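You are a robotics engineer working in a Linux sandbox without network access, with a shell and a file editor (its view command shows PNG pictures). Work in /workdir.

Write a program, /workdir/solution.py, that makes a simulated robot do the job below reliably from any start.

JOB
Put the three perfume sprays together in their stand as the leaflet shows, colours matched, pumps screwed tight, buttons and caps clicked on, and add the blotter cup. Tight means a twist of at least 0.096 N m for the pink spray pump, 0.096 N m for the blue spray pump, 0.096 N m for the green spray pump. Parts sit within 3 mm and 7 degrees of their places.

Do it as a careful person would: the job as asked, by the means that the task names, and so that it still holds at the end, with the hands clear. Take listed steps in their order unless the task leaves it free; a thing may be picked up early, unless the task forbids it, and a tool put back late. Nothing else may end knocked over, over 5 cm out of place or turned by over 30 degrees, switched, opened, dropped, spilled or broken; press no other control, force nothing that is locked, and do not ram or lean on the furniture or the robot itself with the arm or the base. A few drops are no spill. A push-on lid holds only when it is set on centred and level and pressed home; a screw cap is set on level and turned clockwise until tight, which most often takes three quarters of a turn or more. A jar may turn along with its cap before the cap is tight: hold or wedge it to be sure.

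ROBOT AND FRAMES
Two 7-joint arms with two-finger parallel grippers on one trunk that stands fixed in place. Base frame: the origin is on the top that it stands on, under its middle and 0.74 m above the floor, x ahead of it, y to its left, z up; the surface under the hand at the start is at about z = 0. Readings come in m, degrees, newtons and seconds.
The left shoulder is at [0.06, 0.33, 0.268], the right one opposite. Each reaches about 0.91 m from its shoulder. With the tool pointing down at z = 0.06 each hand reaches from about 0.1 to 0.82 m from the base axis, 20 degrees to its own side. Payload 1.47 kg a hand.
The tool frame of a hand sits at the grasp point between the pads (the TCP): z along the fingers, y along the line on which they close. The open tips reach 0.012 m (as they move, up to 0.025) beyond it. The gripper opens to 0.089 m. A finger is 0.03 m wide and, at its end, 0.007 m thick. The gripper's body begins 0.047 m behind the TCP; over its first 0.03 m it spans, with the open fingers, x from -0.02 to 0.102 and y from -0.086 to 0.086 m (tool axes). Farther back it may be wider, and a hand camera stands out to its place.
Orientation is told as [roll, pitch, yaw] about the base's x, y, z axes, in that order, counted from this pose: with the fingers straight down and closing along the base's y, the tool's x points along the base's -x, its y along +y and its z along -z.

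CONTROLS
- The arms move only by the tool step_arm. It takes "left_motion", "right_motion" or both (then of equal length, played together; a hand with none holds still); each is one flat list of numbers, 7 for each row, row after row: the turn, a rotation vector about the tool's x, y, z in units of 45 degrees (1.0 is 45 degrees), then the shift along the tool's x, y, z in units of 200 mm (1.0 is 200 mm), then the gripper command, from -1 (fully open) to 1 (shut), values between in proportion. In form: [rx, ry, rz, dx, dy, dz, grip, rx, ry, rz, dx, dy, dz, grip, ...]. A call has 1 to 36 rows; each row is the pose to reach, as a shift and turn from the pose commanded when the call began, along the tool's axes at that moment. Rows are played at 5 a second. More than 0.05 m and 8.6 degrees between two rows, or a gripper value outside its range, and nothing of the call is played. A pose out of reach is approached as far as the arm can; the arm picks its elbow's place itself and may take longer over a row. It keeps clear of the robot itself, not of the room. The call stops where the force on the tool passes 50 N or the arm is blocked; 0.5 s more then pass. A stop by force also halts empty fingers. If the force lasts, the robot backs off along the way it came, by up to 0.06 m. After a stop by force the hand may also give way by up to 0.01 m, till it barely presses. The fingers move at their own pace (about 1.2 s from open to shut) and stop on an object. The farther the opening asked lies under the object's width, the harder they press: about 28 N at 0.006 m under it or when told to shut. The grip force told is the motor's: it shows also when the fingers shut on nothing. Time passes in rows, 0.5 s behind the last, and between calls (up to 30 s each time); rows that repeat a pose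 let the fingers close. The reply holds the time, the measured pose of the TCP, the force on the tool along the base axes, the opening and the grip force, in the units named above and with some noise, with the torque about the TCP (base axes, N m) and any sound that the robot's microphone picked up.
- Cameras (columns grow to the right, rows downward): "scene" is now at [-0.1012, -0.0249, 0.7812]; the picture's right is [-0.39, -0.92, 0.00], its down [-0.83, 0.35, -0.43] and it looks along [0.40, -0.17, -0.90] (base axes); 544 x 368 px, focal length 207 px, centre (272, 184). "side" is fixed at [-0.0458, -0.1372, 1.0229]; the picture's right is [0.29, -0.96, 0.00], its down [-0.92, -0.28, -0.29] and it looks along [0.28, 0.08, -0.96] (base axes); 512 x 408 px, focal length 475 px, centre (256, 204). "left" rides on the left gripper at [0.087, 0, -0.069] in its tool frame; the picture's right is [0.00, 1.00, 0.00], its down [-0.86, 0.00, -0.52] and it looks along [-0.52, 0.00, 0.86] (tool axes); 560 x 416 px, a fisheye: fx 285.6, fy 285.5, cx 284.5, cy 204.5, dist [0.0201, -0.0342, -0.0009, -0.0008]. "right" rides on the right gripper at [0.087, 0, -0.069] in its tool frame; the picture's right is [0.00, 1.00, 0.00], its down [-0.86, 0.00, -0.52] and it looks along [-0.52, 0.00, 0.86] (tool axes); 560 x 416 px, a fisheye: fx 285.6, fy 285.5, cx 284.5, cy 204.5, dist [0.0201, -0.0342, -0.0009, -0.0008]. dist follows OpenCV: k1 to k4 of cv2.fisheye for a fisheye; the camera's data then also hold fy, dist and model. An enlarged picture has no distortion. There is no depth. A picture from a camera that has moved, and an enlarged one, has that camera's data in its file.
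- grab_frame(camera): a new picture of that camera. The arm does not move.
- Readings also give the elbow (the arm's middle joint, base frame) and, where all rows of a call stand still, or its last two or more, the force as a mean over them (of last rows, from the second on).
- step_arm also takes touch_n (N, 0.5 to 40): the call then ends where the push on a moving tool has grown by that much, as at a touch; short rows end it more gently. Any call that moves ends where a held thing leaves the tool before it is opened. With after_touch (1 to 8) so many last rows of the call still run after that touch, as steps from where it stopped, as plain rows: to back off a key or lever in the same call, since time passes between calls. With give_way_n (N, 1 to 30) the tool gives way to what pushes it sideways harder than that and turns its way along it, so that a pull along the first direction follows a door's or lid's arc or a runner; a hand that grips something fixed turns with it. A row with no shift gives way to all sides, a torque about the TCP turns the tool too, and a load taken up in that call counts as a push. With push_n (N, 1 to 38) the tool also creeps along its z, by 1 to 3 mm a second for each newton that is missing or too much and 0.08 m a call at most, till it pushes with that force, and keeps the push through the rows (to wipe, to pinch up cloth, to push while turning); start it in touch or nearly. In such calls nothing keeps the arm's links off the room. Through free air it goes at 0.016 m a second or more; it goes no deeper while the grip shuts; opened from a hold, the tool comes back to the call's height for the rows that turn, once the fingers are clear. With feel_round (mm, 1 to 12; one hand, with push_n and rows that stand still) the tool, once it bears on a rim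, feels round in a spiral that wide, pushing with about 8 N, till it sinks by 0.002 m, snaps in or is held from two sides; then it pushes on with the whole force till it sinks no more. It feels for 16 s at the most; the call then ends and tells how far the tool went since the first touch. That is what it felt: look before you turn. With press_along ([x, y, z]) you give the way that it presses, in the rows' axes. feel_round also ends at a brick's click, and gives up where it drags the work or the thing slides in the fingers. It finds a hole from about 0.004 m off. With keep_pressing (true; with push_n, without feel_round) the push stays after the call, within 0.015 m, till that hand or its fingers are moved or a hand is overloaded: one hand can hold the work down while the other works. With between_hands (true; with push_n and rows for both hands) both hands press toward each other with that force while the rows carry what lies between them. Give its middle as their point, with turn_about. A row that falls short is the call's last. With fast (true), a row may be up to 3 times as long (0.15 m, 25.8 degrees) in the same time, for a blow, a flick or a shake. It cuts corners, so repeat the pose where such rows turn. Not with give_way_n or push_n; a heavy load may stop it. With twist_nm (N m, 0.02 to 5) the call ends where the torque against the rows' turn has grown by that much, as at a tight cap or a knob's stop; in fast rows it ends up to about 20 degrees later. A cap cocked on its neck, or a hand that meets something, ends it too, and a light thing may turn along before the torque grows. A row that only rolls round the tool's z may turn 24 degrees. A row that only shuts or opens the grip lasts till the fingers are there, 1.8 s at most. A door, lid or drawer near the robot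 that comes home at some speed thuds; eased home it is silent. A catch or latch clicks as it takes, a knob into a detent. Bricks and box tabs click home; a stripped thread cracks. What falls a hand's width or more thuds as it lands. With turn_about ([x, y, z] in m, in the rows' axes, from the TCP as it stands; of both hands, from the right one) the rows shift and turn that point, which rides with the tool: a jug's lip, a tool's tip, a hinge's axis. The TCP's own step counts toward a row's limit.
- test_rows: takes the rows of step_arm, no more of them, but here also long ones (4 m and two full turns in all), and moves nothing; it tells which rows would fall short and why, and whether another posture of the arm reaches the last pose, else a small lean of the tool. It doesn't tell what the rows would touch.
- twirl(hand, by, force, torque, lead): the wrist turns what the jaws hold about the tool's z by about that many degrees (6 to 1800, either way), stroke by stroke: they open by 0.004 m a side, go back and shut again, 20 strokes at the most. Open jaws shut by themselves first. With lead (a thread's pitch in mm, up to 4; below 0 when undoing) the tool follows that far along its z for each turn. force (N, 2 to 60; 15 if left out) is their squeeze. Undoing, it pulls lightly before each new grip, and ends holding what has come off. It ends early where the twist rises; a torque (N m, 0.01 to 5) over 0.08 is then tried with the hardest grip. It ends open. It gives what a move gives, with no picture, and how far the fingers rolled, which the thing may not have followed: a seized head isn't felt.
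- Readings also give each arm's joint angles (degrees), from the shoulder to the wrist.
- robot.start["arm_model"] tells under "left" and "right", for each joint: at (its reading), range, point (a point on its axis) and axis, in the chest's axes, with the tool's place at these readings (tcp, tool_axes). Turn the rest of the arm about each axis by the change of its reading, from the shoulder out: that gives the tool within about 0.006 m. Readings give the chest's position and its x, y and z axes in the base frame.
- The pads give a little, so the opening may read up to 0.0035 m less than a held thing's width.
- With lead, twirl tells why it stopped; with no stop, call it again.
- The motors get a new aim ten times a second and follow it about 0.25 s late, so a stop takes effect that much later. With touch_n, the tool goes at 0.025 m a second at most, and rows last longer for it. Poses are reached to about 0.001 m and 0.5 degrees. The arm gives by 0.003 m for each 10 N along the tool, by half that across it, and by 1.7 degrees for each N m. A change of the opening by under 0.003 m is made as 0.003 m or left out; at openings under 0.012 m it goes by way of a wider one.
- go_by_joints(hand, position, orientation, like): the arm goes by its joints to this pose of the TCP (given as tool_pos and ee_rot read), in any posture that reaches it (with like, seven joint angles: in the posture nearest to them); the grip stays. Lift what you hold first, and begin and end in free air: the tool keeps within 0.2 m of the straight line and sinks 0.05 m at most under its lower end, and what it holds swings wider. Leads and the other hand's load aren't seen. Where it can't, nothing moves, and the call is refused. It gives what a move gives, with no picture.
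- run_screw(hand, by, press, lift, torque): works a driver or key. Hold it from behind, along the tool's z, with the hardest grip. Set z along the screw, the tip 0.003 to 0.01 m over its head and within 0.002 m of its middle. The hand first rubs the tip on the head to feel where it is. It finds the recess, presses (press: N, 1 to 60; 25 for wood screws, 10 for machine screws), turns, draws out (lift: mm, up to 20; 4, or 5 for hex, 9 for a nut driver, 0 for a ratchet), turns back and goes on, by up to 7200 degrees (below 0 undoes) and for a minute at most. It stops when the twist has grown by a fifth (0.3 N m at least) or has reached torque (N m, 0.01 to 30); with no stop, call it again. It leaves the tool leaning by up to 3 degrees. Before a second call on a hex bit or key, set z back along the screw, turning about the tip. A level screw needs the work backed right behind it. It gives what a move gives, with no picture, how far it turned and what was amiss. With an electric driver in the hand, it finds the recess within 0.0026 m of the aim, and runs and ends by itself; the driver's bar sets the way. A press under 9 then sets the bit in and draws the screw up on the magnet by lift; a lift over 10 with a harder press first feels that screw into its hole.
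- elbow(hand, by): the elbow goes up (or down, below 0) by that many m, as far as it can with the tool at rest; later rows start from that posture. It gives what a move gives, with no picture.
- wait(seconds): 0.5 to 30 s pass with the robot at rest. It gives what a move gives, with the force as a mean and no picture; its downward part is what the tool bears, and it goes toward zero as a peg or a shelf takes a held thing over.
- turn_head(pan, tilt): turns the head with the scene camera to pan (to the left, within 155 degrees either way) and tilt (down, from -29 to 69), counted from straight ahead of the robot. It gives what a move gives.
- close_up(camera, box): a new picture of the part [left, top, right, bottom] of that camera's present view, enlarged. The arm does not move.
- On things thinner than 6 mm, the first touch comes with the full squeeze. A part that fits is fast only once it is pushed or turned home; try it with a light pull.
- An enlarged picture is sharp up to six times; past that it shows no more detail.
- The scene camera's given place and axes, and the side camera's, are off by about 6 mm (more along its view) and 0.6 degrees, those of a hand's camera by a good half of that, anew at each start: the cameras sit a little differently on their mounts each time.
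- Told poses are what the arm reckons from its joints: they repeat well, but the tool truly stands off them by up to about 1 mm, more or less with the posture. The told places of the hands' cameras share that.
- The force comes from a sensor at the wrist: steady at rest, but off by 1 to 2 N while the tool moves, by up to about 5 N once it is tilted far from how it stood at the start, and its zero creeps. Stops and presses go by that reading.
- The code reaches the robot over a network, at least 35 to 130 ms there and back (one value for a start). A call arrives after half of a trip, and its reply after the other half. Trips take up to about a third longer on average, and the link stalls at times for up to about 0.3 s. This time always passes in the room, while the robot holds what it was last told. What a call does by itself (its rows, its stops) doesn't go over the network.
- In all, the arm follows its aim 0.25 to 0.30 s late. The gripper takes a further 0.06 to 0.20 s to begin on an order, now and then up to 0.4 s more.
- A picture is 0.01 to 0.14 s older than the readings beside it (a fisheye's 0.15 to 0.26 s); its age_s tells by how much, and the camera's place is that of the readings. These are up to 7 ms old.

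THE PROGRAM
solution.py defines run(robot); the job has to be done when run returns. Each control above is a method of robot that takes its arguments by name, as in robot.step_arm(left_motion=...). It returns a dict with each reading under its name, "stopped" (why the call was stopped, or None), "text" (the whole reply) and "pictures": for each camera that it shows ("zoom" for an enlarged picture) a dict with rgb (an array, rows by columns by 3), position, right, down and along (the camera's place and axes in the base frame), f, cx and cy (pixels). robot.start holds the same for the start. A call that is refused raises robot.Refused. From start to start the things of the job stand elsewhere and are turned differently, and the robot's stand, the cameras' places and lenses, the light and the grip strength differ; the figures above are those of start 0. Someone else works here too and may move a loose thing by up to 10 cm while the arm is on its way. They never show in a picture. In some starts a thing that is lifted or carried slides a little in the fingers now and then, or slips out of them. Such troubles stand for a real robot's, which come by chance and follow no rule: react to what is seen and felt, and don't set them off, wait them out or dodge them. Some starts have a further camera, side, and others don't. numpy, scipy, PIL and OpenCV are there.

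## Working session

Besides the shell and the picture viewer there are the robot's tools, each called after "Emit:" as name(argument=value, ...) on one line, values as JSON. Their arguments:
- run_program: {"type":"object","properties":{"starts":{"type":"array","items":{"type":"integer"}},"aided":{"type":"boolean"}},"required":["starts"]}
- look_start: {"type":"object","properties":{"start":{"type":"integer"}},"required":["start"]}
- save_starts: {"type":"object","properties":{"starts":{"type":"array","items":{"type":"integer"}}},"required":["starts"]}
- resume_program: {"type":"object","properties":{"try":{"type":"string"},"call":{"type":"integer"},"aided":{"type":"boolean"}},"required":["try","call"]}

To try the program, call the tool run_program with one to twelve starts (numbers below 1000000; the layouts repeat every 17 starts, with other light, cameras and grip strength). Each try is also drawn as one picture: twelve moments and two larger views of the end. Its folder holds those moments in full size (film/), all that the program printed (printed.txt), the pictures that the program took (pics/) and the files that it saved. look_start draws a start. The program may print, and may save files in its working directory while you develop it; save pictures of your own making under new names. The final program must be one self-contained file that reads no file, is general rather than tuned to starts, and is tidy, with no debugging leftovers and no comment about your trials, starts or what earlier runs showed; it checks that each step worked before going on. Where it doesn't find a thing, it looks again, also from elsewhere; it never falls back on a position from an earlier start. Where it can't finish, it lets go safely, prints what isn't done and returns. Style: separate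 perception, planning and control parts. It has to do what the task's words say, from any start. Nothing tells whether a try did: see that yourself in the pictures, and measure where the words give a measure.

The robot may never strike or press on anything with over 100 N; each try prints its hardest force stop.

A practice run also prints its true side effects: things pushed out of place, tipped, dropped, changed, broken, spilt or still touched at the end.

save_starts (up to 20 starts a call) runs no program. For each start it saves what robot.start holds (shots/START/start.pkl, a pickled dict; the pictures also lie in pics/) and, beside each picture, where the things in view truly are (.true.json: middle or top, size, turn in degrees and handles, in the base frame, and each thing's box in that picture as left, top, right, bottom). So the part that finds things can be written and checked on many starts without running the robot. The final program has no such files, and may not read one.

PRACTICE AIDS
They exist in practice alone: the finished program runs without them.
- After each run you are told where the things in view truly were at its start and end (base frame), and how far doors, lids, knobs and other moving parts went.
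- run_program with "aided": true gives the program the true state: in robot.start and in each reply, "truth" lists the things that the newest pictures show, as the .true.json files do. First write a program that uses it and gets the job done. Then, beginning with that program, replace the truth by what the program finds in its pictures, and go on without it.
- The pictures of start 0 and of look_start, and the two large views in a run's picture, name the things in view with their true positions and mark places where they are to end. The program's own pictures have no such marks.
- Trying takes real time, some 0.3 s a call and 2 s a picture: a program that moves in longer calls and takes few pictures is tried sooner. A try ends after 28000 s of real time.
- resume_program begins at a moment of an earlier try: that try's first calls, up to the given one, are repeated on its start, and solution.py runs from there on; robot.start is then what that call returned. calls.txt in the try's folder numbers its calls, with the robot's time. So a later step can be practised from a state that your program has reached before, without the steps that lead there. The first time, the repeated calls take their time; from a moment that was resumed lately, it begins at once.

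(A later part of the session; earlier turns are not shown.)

```bash
cd /workdir && ls && ls runs | tail -20 && wc -l src/*.py
```

```text
dev
pics
runs
shots
solution.py
src
start0
017_start31
017_start32
017_start33
018_start22
018_start25
018_start29
018_start33
020_start17
020_start18
021_start17
022_start17
022_start18
023_start19
023_start20
023_start21
023_start22
023_start23
023_start24
023_start25
023_start26
   14 src/00_head.py
   93 src/10_geometry.py
   55 src/20_solids.py
  126 src/25_models.py
  168 src/30_view.py
  192 src/35_fit.py
  173 src/40_find.py
   87 src/45_world.py
   75 src/50_kinematics.py
   69 src/55_route.py
  204 src/60_grasp.py
  121 src/65_plan.py
  188 src/70_arm.py
  136 src/75_crew.py
  165 src/80_skills.py
  163 src/90_job.py
 2029 total
```

```bash
cd /workdir && cat dev/hook.py dev/stats.py dev/show.py dev/build.py; ls -la runs/023_start2*/
```

```text
# ---- dev logging ----
import pickle as _pk, time as _tm, traceback as _tb
class _Logged:
    def __init__(s, robot):
        s._r = robot; s.start = robot.start; s.Refused = robot.Refused; s.log = [("start", {}, robot.start)]; s.spent = {}
    def __getattr__(s, name):
        f = getattr(s._r, name)
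        def call(**kw):
            t = _tm.time()
            try: r = f(**kw)
            except s.Refused as e:
                s.log.append((name, kw, str(e))); raise
            finally: s.spent[name] = s.spent.get(name, 0) + _tm.time() - t
            s.log.append((name, kw, r)); return r
        return call
_run = run
def run(robot):
    global _L, print
    _L = _Logged(robot); t = _tm.time()
    import builtins
    print = lambda *a: builtins.print(f"[{len(_L.log)-1}]", *a, file=_out)
    _out = open("dev.txt", "w")
    try: _run(_L)
    except Exception: print("CRASH", *_tb.format_exc().splitlines()[-7:])
    finally:
        print("real s", round(_tm.time() - t), {k: round(v) for k, v in _L.spent.items()}); _out.close()
        _pk.dump(_L.log, open("log.pkl", "wb"))
"""stats.py run-prefix : one compact block per start"""
import sys,glob,re,numpy as np
for f in sorted(sum([glob.glob(f'/workdir/runs/{a}_start*') for a in sys.argv[1:]],[]),key=lambda f:int(f.split('start')[1])):
    T=open(f+'/dev.txt').read().splitlines(); name=''; out=[]; aims=[]; base=None
    for l in T:
        k=l.split(']')[0][1:]
        if 'PLAN' in l or 'VISIT' in l: name=''.join(w[:3] for w in l.split()[2:4]); base=None
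        if 'Trouble' in l or 'CRASH' in l or 'Not done' in l or not l.startswith('['): out.append(l[:400 if 'CRASH' in l else 110])
        if 'VETO' in l: out.append(f'[{k}] veto {name}')
        if 'AIM' in l:
            a=eval(l.split('error')[1]); aims.append(np.hypot(*a))
            if aims[-1]>1.5: out.append(f'[{k}] aim {name} {a}')
        if ' hold ' in l and 'truth-belief' in l:
            t=np.array(eval(l.split('truth-belief')[1].split()[0])); tilt=[float(x) for x in l.split('tilt')[1].split('vs')]
            if np.abs(t).max()>2 or abs(tilt[0]-tilt[1])>2: out.append(f'[{k}] SLIP {name}'+l.split('hold')[1])
    ag=[float(re.search(r' a([\d.]+)/',l).group(1)) for l in T if ' meas ' in l]
    print('==',f.split('/')[-1],'plans',sum('PLAN' in l for l in T),'lowers',sum('feel' in l for l in T),'min meas',sorted(ag)[:3],T[-1].split('{')[0]); print(*out,sep='\n') if out else 0
import sys,re
skip=sys.argv[2] if len(sys.argv)>2 else '^$'
for l in open(sys.argv[1]+'/dev.txt'):
    if not re.search(skip,l): print(re.sub(r' +',' ',l.rstrip())[:170])
"""build.py [final] [extra.py ...]"""
import sys,glob
a=sys.argv[1:]; final='final' in a
fs=sorted(glob.glob('/workdir/src/*.py'))+[x for x in a if x!='final']+([] if final else ['/workdir/dev/hook.py'])
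open('/workdir/solution.py','w').write(''.join(open(f).read() for f in fs))
runs/023_start20/:
total 112
drwxr-xr-x  2 agent agent   4096 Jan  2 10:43 .
drwxr-xr-x 50 agent agent   4096 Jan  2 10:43 ..
-rw-r--r--  1 agent agent      0 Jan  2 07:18 dev.txt
-rw-r--r--  1 agent agent      0 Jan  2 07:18 printed.txt
-rw-r--r--  1 agent agent 103711 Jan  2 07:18 solution.py

runs/023_start21/:
total 1656
drwxr-xr-x  2 agent agent    4096 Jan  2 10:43 .
drwxr-xr-x 50 agent agent    4096 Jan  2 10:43 ..
-rw-r--r--  1 agent agent   21809 Jan  1  1970 calls.txt
-rw-r--r--  1 agent agent   21174 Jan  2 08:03 dev.txt
-rw-r--r--  1 agent agent 1529327 Jan  1  1970 film.png
-rw-r--r--  1 agent agent       0 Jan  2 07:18 printed.txt
-rw-r--r--  1 agent agent  103711 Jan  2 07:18 solution.py

runs/023_start22/:
total 1664
drwxr-xr-x  2 agent agent    4096 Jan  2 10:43 .
drwxr-xr-x 50 agent agent    4096 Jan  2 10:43 ..
-rw-r--r--  1 agent agent   26400 Jan  1  1970 calls.txt
-rw-r--r--  1 agent agent   26046 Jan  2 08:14 dev.txt
-rw-r--r--  1 agent agent 1530486 Jan  1  1970 film.png
-rw-r--r--  1 agent agent       0 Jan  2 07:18 printed.txt
-rw-r--r--  1 agent agent  103711 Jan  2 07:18 solution.py

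runs/023_start23/:
total 1612
drwxr-xr-x  2 agent agent    4096 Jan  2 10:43 .
drwxr-xr-x 50 agent agent    4096 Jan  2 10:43 ..
-rw-r--r--  1 agent agent    4674 Jan  1  1970 calls.txt
-rw-r--r--  1 agent agent       0 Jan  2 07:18 dev.txt
-rw-r--r--  1 agent agent 1526675 Jan  1  1970 film.png
-rw-r--r--  1 agent agent       0 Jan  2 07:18 printed.txt
-rw-r--r--  1 agent agent  103711 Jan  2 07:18 solution.py

runs/023_start24/:
total 1688
drwxr-xr-x  2 agent agent    4096 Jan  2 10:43 .
drwxr-xr-x 50 agent agent    4096 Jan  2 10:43 ..
-rw-r--r--  1 agent agent   37218 Jan  1  1970 calls.txt
-rw-r--r--  1 agent agent   19730 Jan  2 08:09 dev.txt
-rw-r--r--  1 agent agent 1552034 Jan  1  1970 film.png
-rw-r--r--  1 agent agent       0 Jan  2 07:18 printed.txt
-rw-r--r--  1 agent agent  103711 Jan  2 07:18 solution.py

runs/023_start25/:
total 1780
drwxr-xr-x  2 agent agent    4096 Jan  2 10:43 .
drwxr-xr-x 50 agent agent    4096 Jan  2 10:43 ..
-rw-r--r--  1 agent agent   14708 Jan  1  1970 calls.txt
-rw-r--r--  1 agent agent    4886 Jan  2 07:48 dev.txt
-rw-r--r--  1 agent agent 1681806 Jan  1  1970 film.png
-rw-r--r--  1 agent agent       0 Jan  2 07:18 printed.txt
-rw-r--r--  1 agent agent  103711 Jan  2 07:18 solution.py

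runs/023_start26/:
total 1652
drwxr-xr-x  2 agent agent    4096 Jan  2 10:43 .
drwxr-xr-x 50 agent agent    4096 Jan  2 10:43 ..
-rw-r--r--  1 agent agent   15464 Jan  1  1970 calls.txt
-rw-r--r--  1 agent agent   11945 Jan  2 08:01 dev.txt
-rw-r--r--  1 agent agent 1548163 Jan  1  1970 film.png
-rw-r--r--  1 agent agent       0 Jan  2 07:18 printed.txt
-rw-r--r--  1 agent agent  103711 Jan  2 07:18 solution.py
```

```bash
cd /workdir && cat src/00_head.py src/10_geometry.py src/20_solids.py src/25_models.py src/30_view.py
```

```text
"""Assemble the perfume spray set with two arms and their hand cameras."""

import collections
import contextlib
import copy
import functools
import itertools

import cv2
import numpy as np
from scipy import ndimage
from scipy.spatial.transform import Rotation


# ----------------------------------------------------------------------------
# Geometry
# ----------------------------------------------------------------------------

X, Y, Z = np.eye(3)
FINGERS_DOWN = np.diag([-1.0, 1.0, -1.0])


def unit(vector):
    vector = np.asarray(vector, float)
    return vector / np.maximum(np.linalg.norm(vector, axis=-1, keepdims=True), 1e-12)


def turn(axis, degrees):
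    return Rotation.from_rotvec(unit(axis) * np.radians(degrees)).as_matrix()


def nearest_axes(matrix):
    return Rotation.from_matrix(matrix).as_matrix()


def frame(axes=None, origin=(0, 0, 0)):
    pose = np.eye(4)
    if axes is not None:
        pose[:3, :3] = axes
    pose[:3, 3] = origin
    return pose


def inverse(pose):
    return frame(pose[:3, :3].T, -pose[:3, :3].T @ pose[:3, 3])


def transform(pose, points):
    return np.asarray(points) @ pose[:3, :3].T + pose[:3, 3]


def shifted(pose, offset):
    return frame(pose[:3, :3], pose[:3, 3] + offset)


def heading(vector):
    return np.degrees(np.arctan2(vector[1], vector[0]))


def wrap(degrees):
    return (degrees + 180.0) % 360.0 - 180.0


def angle_between(a, b):
    return np.degrees(np.arccos(np.clip(unit(a) @ unit(b), -1, 1)))


def gap_between(a, b):
    """Distance (m) and turn (degrees) between two poses."""
    return (np.linalg.norm(a[:3, 3] - b[:3, 3]),
            np.degrees(Rotation.from_matrix(a[:3, :3].T @ b[:3, :3]).magnitude()))


def axes_along(z, x_hint=X):
    """Right-handed axes with the given z, and x as near to the hint as can be."""
    z = unit(z)
    y = np.cross(z, x_hint)
    y = unit(y if np.linalg.norm(y) > 1e-6 else np.cross(z, Y))
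    return np.column_stack([np.cross(y, z), y, z])


def tool_axes(yaw, lean=0.0):
    """Fingers down, turned by yaw; a positive lean lifts the camera's side."""
    return turn(Z, yaw) @ turn(Y, lean) @ FINGERS_DOWN


def lattice(reach, step, dimensions=2):
    """Shifts spread evenly over a disc in the level plane, or over a ball."""
    line = np.arange(-round(reach / step), round(reach / step) + 1) * step
    shifts = np.stack(np.meshgrid(line, line, line if dimensions == 3 else 0), -1).reshape(-1, 3)
    return shifts[np.linalg.norm(shifts, axis=1) <= reach + 1e-9]


def blend(a, b, share):
    spin = Rotation.from_matrix(a[:3, :3].T @ b[:3, :3]).as_rotvec()
    return frame(a[:3, :3] @ Rotation.from_rotvec(spin * share).as_matrix(),
                 a[:3, 3] + share * (b[:3, 3] - a[:3, 3]))


def subdivide(poses, length, degrees):
    """The poses after the first, with more in between so that no step is too long."""
    steps = []
    for a, b in zip(poses, poses[1:]):
        distance, angle = gap_between(a, b)
        count = max(1, int(np.ceil(max(distance / length, angle / degrees))))
        steps += [blend(a, b, k / count) for k in range(1, count + 1)]
    return steps


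# ----------------------------------------------------------------------------
# Solids: the convex pieces that every model is made of
# ----------------------------------------------------------------------------

class Box:
    def __init__(self, x, y, z, paint=None, rounding=0.0):
        low, high = np.array([x, y, z], float).T
        self.centre, self.half = (low + high) / 2, (high - low) / 2
        self.paint, self.rounding = paint, rounding
        self.radius = np.linalg.norm(self.half)
        signs = np.array(list(itertools.product((-1, 1), repeat=3)))
        bulges = unit([b for b in itertools.product((0, 1), repeat=3) if any(b)])
        corners = self.half - rounding + rounding * bulges[:7 if rounding else 1]
        self.vertices = self.centre + (signs[:, None] * corners).reshape(-1, 3)

    def distance(self, points):
        over = np.abs(points - self.centre) - self.half + self.rounding
        return (np.linalg.norm(np.maximum(over, 0), axis=-1)
                + np.minimum(over.max(axis=-1), 0) - self.rounding)

    def skin(self, spacing):
        """Points spread over the surface."""
        lines = [np.linspace(-h, h, int(np.ceil(2 * h / spacing)) + 1) for h in self.half]
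        grid = np.stack(np.meshgrid(*lines), -1).reshape(-1, 3)
        return self.centre + grid[np.isclose(np.abs(grid), self.half).any(axis=1)]


class Cylinder:
    """Round about the z axis."""

    def __init__(self, r, z, paint=None, rounding=0.0):
        self.r, self.z, self.paint = r, z, paint
        self.centre, self.half = Z * np.mean(z), (z[1] - z[0]) / 2
        self.radius = np.hypot(r, self.half)
        inset = 0.3 * rounding
        profile = {(r - rounding, 0), (r - inset, inset), (r, rounding)}
        self.vertices = np.vstack([self.ring(radius, end, 48) for radius, rise in sorted(profile)
                                   for end in (z[0] + rise, z[1] - rise)])

    @staticmethod
    def ring(r, z, count):
        angles = np.arange(count) * 2 * np.pi / count
        return np.column_stack([r * np.cos(angles), r * np.sin(angles), np.full(count, z)])

    def distance(self, points):
        side = np.hypot(points[..., 0], points[..., 1]) - self.r
        end = np.abs(points[..., 2] - self.centre[2]) - self.half
        return np.hypot(np.maximum(side, 0), np.maximum(end, 0)) + np.minimum(np.maximum(side, end), 0)

    def skin(self, spacing):
        count = 4 * int(np.ceil(np.pi * self.r / 2 / spacing))
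        levels = np.linspace(*self.z, int(np.ceil(2 * self.half / spacing)) + 1)
        return np.vstack([self.ring(self.r, z, count) for z in levels] + [np.outer(self.z, Z)])


# ----------------------------------------------------------------------------
# Models of the kit and of the robot (metres)
# ----------------------------------------------------------------------------

COLOURS = ("pink", "blue", "green")
HANDS = ("left", "right")

WORK_AREA = ((-0.08, -0.75), (0.72, 0.85))
TALLEST = 0.29

STAND_TOP = 0.028
POCKET_FLOOR = 0.012
POCKETS = (-0.093, -0.031, 0.031)
CUP_POCKET = 0.093
BOTTLE_SHOULDER, BOTTLE_TOP = 0.052, 0.061
COLLAR_TOP, CROWN_TOP, STEM_TOP, TUBE_END = 0.0124, 0.0206, 0.0286, -0.0343
COLLAR_HOME = 0.0523
THREAD_PITCH = 0.002
FULL_OPENING = 0.089


def both_ways(half):
    return -half, half


def solids_of(kind, colour=None, sunk=0.0):
    """A thing's solids, its main one first, less what is sunk in a pocket. Its z runs up as it is assembled."""
    if kind == "bottle":
        return [Box(both_ways(0.0179), both_ways(0.0119), (sunk, BOTTLE_SHOULDER), colour, 0.0015),
                Cylinder(0.0069, (BOTTLE_SHOULDER, BOTTLE_TOP), colour, 0.0005)]
    if kind == "pump":
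        return [Cylinder(0.0121, (0, COLLAR_TOP), colour, 0.0006),
                Cylinder(0.0084, (COLLAR_TOP, CROWN_TOP), "gold", 0.0012),
                Cylinder(0.0019, (CROWN_TOP, STEM_TOP), "white", 0.0008),
                Cylinder(0.0015, (TUBE_END, 0.002), "white", 0.0007)]
    if kind == "button":
        return [Cylinder(0.0065, (0, 0.013), colour, 0.0007)]
    if kind == "cap":
        return [Cylinder(0.012, (0, 0.027), colour, 0.0007)]
    if kind == "cup":
        return [Cylinder(0.0168, (sunk, 0.052), "gold", 0.0005), Cylinder(0.0135, (0.052, 0.083))]
    if kind == "stand":
        x, y = both_ways(0.125), both_ways(0.036)
        return [Box(x, y, (STAND_TOP - 1e-5, STAND_TOP), "white"), Box(x, y, (0, STAND_TOP - 0.002))]
    x, top = both_ways(0.085), both_ways(0.022)
    return [Box(x, top, (0.042, 0.05), "walnut"), Box(x, both_ways(0.03), (0, 0.008), "walnut"),
            Box((0.075, 0.085), top, (0.008, 0.042), "walnut"),
            Box((-0.085, -0.075), top, (0.008, 0.042), "walnut")]


class Thing:
    def __init__(self, kind, colour=None, pose=None, solids=None):
        self.kind, self.colour = kind, colour
        self.name = f"{colour} {kind}" if colour else kind
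        self.solids = solids or solids_of(kind, colour)
        self.pose = pose
        self.vertices = np.vstack([solid.vertices for solid in self.solids])
        self.middle = (self.vertices.min(axis=0) + self.vertices.max(axis=0)) / 2
        self.radius = np.linalg.norm(self.vertices - self.middle, axis=1).max()

    def at(self, pose):
        twin = copy.copy(self)
        twin.pose = pose
        return twin

    @property
    def centre(self):
        return transform(self.pose, self.middle)

    @property
    def axis(self):
        return self.pose[:3, 2]

    @property
    def bottom(self):
        return transform(self.pose, self.vertices)[:, 2].min()

    def distance(self, points):
        local = transform(inverse(self.pose), points)
        return np.min([solid.distance(local) for solid in self.solids], axis=0)


def kit_parts():
    """The loose parts, in the leaflet's order."""
    return [Thing(kind, colour) for kind in ("bottle", "pump", "button", "cap") for colour in COLOURS] + [Thing("cup")]


def fingertip(opening):
    """How far the fingers reach past the TCP: they ride on a swinging link."""
    return np.sqrt(0.055 ** 2 - (opening / 2 - 0.009) ** 2) - 0.03004


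def finger_solids(opening):
    """Per side: plate with pad, rib, and the links behind them, in the tool frame."""
    face, tip = opening / 2, fingertip(opening)
    pieces = [(0.0155, 0.0, 0.007, 0.040, 0.0005), (0.008, 0.007, 0.014, 0.040, 0.0115),
              (0.016, 0.002, 0.020, 0.060, 0.038), (0.010, 0.015, 0.034, 0.075, 0.047),
              (0.010, 0.015, 0.044, 0.105, 0.062)]
    return [Box(both_ways(x), sorted((side * (face + inner), side * (face + outer))), (tip - back, tip - front))
            for x, inner, outer, back, front in pieces for side in (-1, 1)]


GRIPPER_BODY = [
    Box(both_ways(0.024), both_ways(0.053), (-0.085, -0.047)),
    Box(both_ways(0.033), both_ways(0.052), (-0.120, -0.085)),
    Box(both_ways(0.038), both_ways(0.047), (-0.155, -0.120)),
    Box(both_ways(0.038), (-0.055, 0.038), (-0.190, -0.155)),
    Box((-0.057, -0.030), both_ways(0.019), (-0.127, -0.080)),
    Box((0.073, 0.111), both_ways(0.016), (-0.104, -0.064)),
    Box((0.035, 0.085), both_ways(0.008), (-0.130, -0.088)),
]


def robot_fixtures(shoulders):
    """The camera mast and the arms' bases."""
    mast = [Cylinder(0.05, (0, 0.045)), Box((-0.09, 0.066), both_ways(0.028), (0.045, 0.093)),
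            Box((-0.09, 0.025), both_ways(0.028), (0.093, 0.5))]
    base = [Cylinder(0.066, (0, 0.16)), Cylinder(0.085, (0.16, 0.33))]
    return [Thing("mast", pose=frame(), solids=mast)] + [
        Thing("base", pose=frame(origin=shoulder * (1, 1, 0)), solids=base) for shoulder in shoulders]


def gripper_at(tool, opening):
    return Thing("gripper", pose=tool, solids=finger_solids(opening) + GRIPPER_BODY)


# ----------------------------------------------------------------------------
# Perception: pictures, colours and outlines
# ----------------------------------------------------------------------------

def ramp(value, low, high):
    return np.clip((value - low) / (high - low), 0, 1)


def camera_pose(picture):
    return frame(nearest_axes(np.column_stack([picture[key] for key in ("right", "down", "along")])),
                 picture["position"])


def log_tones(rgb):
    """Log red/green, log blue/green and log brightness."""
    log = np.log(rgb.astype(np.float32) + 4)
    return log[..., 0] - log[..., 1], log[..., 2] - log[..., 1], log.mean(axis=2)


def table_tone(rgb, usual):
    """The tones of the wooden table in a picture. With the camera's usual ones known, it is told apart more sharply."""
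    (red, blue, light), spread = (usual, (0.07, 0.09)) if usual else ((0.25, -0.35, np.log(130)), (0.17, 0.2))
    tones = log_tones(rgb[::4, ::4])
    wood = (np.abs(tones[0] - red) < spread[0]) & (np.abs(tones[1] - blue) < spread[1]) & (tones[2] > np.log(55))
    return [float(np.median(tone[wood])) for tone in tones] if wood.mean() > 0.03 else [red, blue, light]


class View:
    """An undistorted picture with its camera. Colours are judged against the table's."""

    def __init__(self, picture, hand, tool, mount, opening, usual_tone):
        self.rgb = np.asarray(picture["rgb"])
        self.f = picture["f"]
        self.middle = np.array([picture["cx"], picture["cy"]]) - 0.5
        self.size = np.array(self.rgb.shape[1::-1])
        self.table = table_tone(self.rgb, usual_tone)
        self.hand, self.tool, self.opening = hand, tool, opening
        self.blockers = [gripper_at(tool, opening)]
        self.set_mount(mount)

    def set_mount(self, mount):
        self.camera = self.tool @ mount
        self.to_camera, self.eye = inverse(self.camera), self.camera[:3, 3]

    def project(self, points):
        local = transform(self.to_camera, points)
        return self.middle + self.f * local[..., :2] / np.maximum(local[..., 2:], 1e-3)

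    def depth(self, points):
        return transform(self.to_camera, points)[..., 2]

    def shows(self, points, border=2):
        pixels = self.project(points)
        return ((pixels > border) & (pixels < self.size - 1 - border)).all(axis=-1)

    def ray(self, pixel):
        return unit(self.camera[:3, :3] @ np.append((np.asarray(pixel) - self.middle) / self.f, 1))

    def plane_map(self, plane):
        """Homography from (x, y, 1) in the given frame to the picture."""
        lens = np.array([[self.f, 0, self.middle[0]], [0, self.f, self.middle[1]], [0, 0, 1]])
        return lens @ (self.to_camera @ plane)[:3, [0, 1, 3]]

    @staticmethod
    def sample(image, pixels):
        flat = np.asarray(pixels, np.float32).reshape(-1, pixels.shape[-2], 2)
        values = cv2.remap(image, flat, None, cv2.INTER_LINEAR, borderMode=cv2.BORDER_REPLICATE)
        return values.reshape(pixels.shape[:-1] + image.shape[2:])

    def paint_over(self, image, thing, value, margin):
        """Fill the thing's silhouette, grown by a margin in pixels."""
        for solid in thing.solids:
            points = transform(thing.pose, solid.skin(0.008))
            points = points[self.depth(points) > 0.025]
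            if len(points) > 2:
                hull = cv2.convexHull(self.project(points).round().astype(np.int32))
                cv2.fillConvexPoly(image, hull, value)
                cv2.polylines(image, [hull], True, value, 2 * margin + 1)

    def unblocked(self):
        """1 where the picture shows the room, 0 where the gripper is in the way."""
        mask = np.ones(self.rgb.shape[:2], np.uint8)
        for blocker in self.blockers:
            self.paint_over(mask, blocker, 0, 5)
        return mask

    @functools.lru_cache(maxsize=20)
    def smooth(self):
        return cv2.GaussianBlur(self.rgb.astype(np.float32), (0, 0), 0.7)

    @functools.lru_cache(maxsize=20)
    def tones(self):
        return [tone - np.float32(level) for tone, level in zip(log_tones(self.smooth()), self.table)]

    @functools.lru_cache(maxsize=80)
    def score(self, paint):
        """How much each pixel looks like this paint, from 0 to 1."""
        return PAINTS[paint](*self.tones()).astype(np.float32)

    def find_edges(self, pixels, normals, paint, reach):
        """Where the paint ends along each outward normal: offsets (px) and how clear the edge is."""
        step, side = 0.5, 6
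        count = int(np.ceil(reach / step))
        along = np.arange(-count - side, count + side + 1) * step
        profile = self.sample(self.score(paint), pixels[:, None] + along[:, None] * normals[:, None])
        total = np.cumsum(profile, axis=1)
        at = np.arange(side, len(along) - side)
        drop = ((total[:, at - 1] - total[:, at - side]) - (total[:, at + side - 1] - total[:, at])) / (side - 1)
        best = np.argmax(drop * np.exp(-0.5 * (along[at] / (1.2 * reach)) ** 2), axis=1)
        clarity = drop[np.arange(len(pixels)), best] * ((best > 0) & (best < len(at) - 1))
        offsets = along[at][best]
        window = np.arange(-side, side + 1) * step
        for _ in range(2):
            colours = self.sample(self.smooth(), pixels[:, None] + (offsets[:, None] + window)[..., None] * normals[:, None])
            inner, outer = colours[:, :2].mean(axis=1), colours[:, -2:].mean(axis=1)
            contrast = inner - outer
            share = np.einsum("nkc,nc->nk", colours - outer[:, None], contrast)
            share = np.clip(share / np.maximum((contrast ** 2).sum(axis=1), 1)[:, None], 0, 1)
            offsets = offsets + (share.sum(axis=1) - len(window) / 2) * step
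        return offsets, clarity


def whiteness(red, blue):
    return 0.83 * blue - 0.55 * red


PAINTS = {
    "pink": lambda r, b, l: ramp(r + b, 0.25, 0.55) * ramp(r, -0.05, 0.1) * ramp(b - r, 0.62, 0.45)
    * ramp(b, -0.02, 0.1) * ramp(l, -1.7, -1.3),
    "blue": lambda r, b, l: ramp(r, 0.18, 0.05) * np.maximum(
        ramp(b - r, 0.65, 1.0) * ramp(b, 0.3, 0.5) * ramp(l, -2.2, -1.8),
        0.38 * ramp(b + 0.5 * r - 0.2 * np.clip(l, -0.8, 0.3), 0.24, 0.34) * ramp(l, -1.4, -1.1)),
    "green": lambda r, b, l: ramp(np.minimum(-r - 0.05, -r - b), 0.12, 0.42) * ramp(l, -2.2, -1.8),
    "gold": lambda r, b, l: np.maximum(ramp(-b, 0.22, 0.48), 0.35 * ramp(-b, 0.06, 0.2)) * ramp(r, -0.22, -0.08),
    "white": lambda r, b, l: ramp(whiteness(r, b) + 0.3 * np.clip(l, -0.3, 0.5), 0.05, 0.3)
    * ramp(np.hypot(r + 0.16, b - 0.23), 0.4, 0.25) * ramp(l, -1.0, -0.6),
    "table": lambda r, b, l: ramp(np.hypot(r + 0.45 * b, 0.45 * (b - 0.45 * r) - 0.04 * l), 0.11, 0.06)
    * ramp(l, -0.85, -0.6) * ramp(l, 0.55, 0.4),
    "black": lambda r, b, l: ramp(l, -0.65, -1.15),
    "walnut": lambda r, b, l: ramp(r + 0.45 * b - 0.22 * np.clip(l, -0.5, 0.2), 0.04, 0.12)
    * ramp(r + b, 0.45, 0.3) * ramp(b, -0.5, -0.35) * ramp(r, -0.08, -0.02),
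}


def silhouette(view, pose, solid):
    """The solid's outline in the picture: its corners in pixels and in the model's frame."""
    pixels = view.project(transform(pose, solid.vertices))
    order = cv2.convexHull(pixels.astype(np.float32), returnPoints=False)[:, 0]
    return pixels[order], solid.vertices[order]


def outline_samples(view, pose, solid, count):
    """Model points spread along the solid's outline, with their outward normals in the picture."""
    pixels, corners = silhouette(view, pose, solid)
    sides = np.roll(pixels, -1, axis=0) - pixels
    lengths = np.linalg.norm(sides, axis=1) + 1e-9
    ends = np.cumsum(lengths)
    count = int(np.clip(ends[-1] / 2.5, 8, count))
    at = (np.arange(count) + 0.5) * ends[-1] / count
    k = np.searchsorted(ends, at)
    share = 1 - (ends[k] - at) / lengths[k]
    points = corners[k] + share[:, None] * (np.roll(corners, -1, axis=0)[k] - corners[k])
    normals = unit(sides[k] @ [[0, -1], [1, 0]])
    normals *= np.sign(((pixels[k] - pixels.mean(axis=0)) * normals).sum(axis=1))[:, None]
    return points, normals
```

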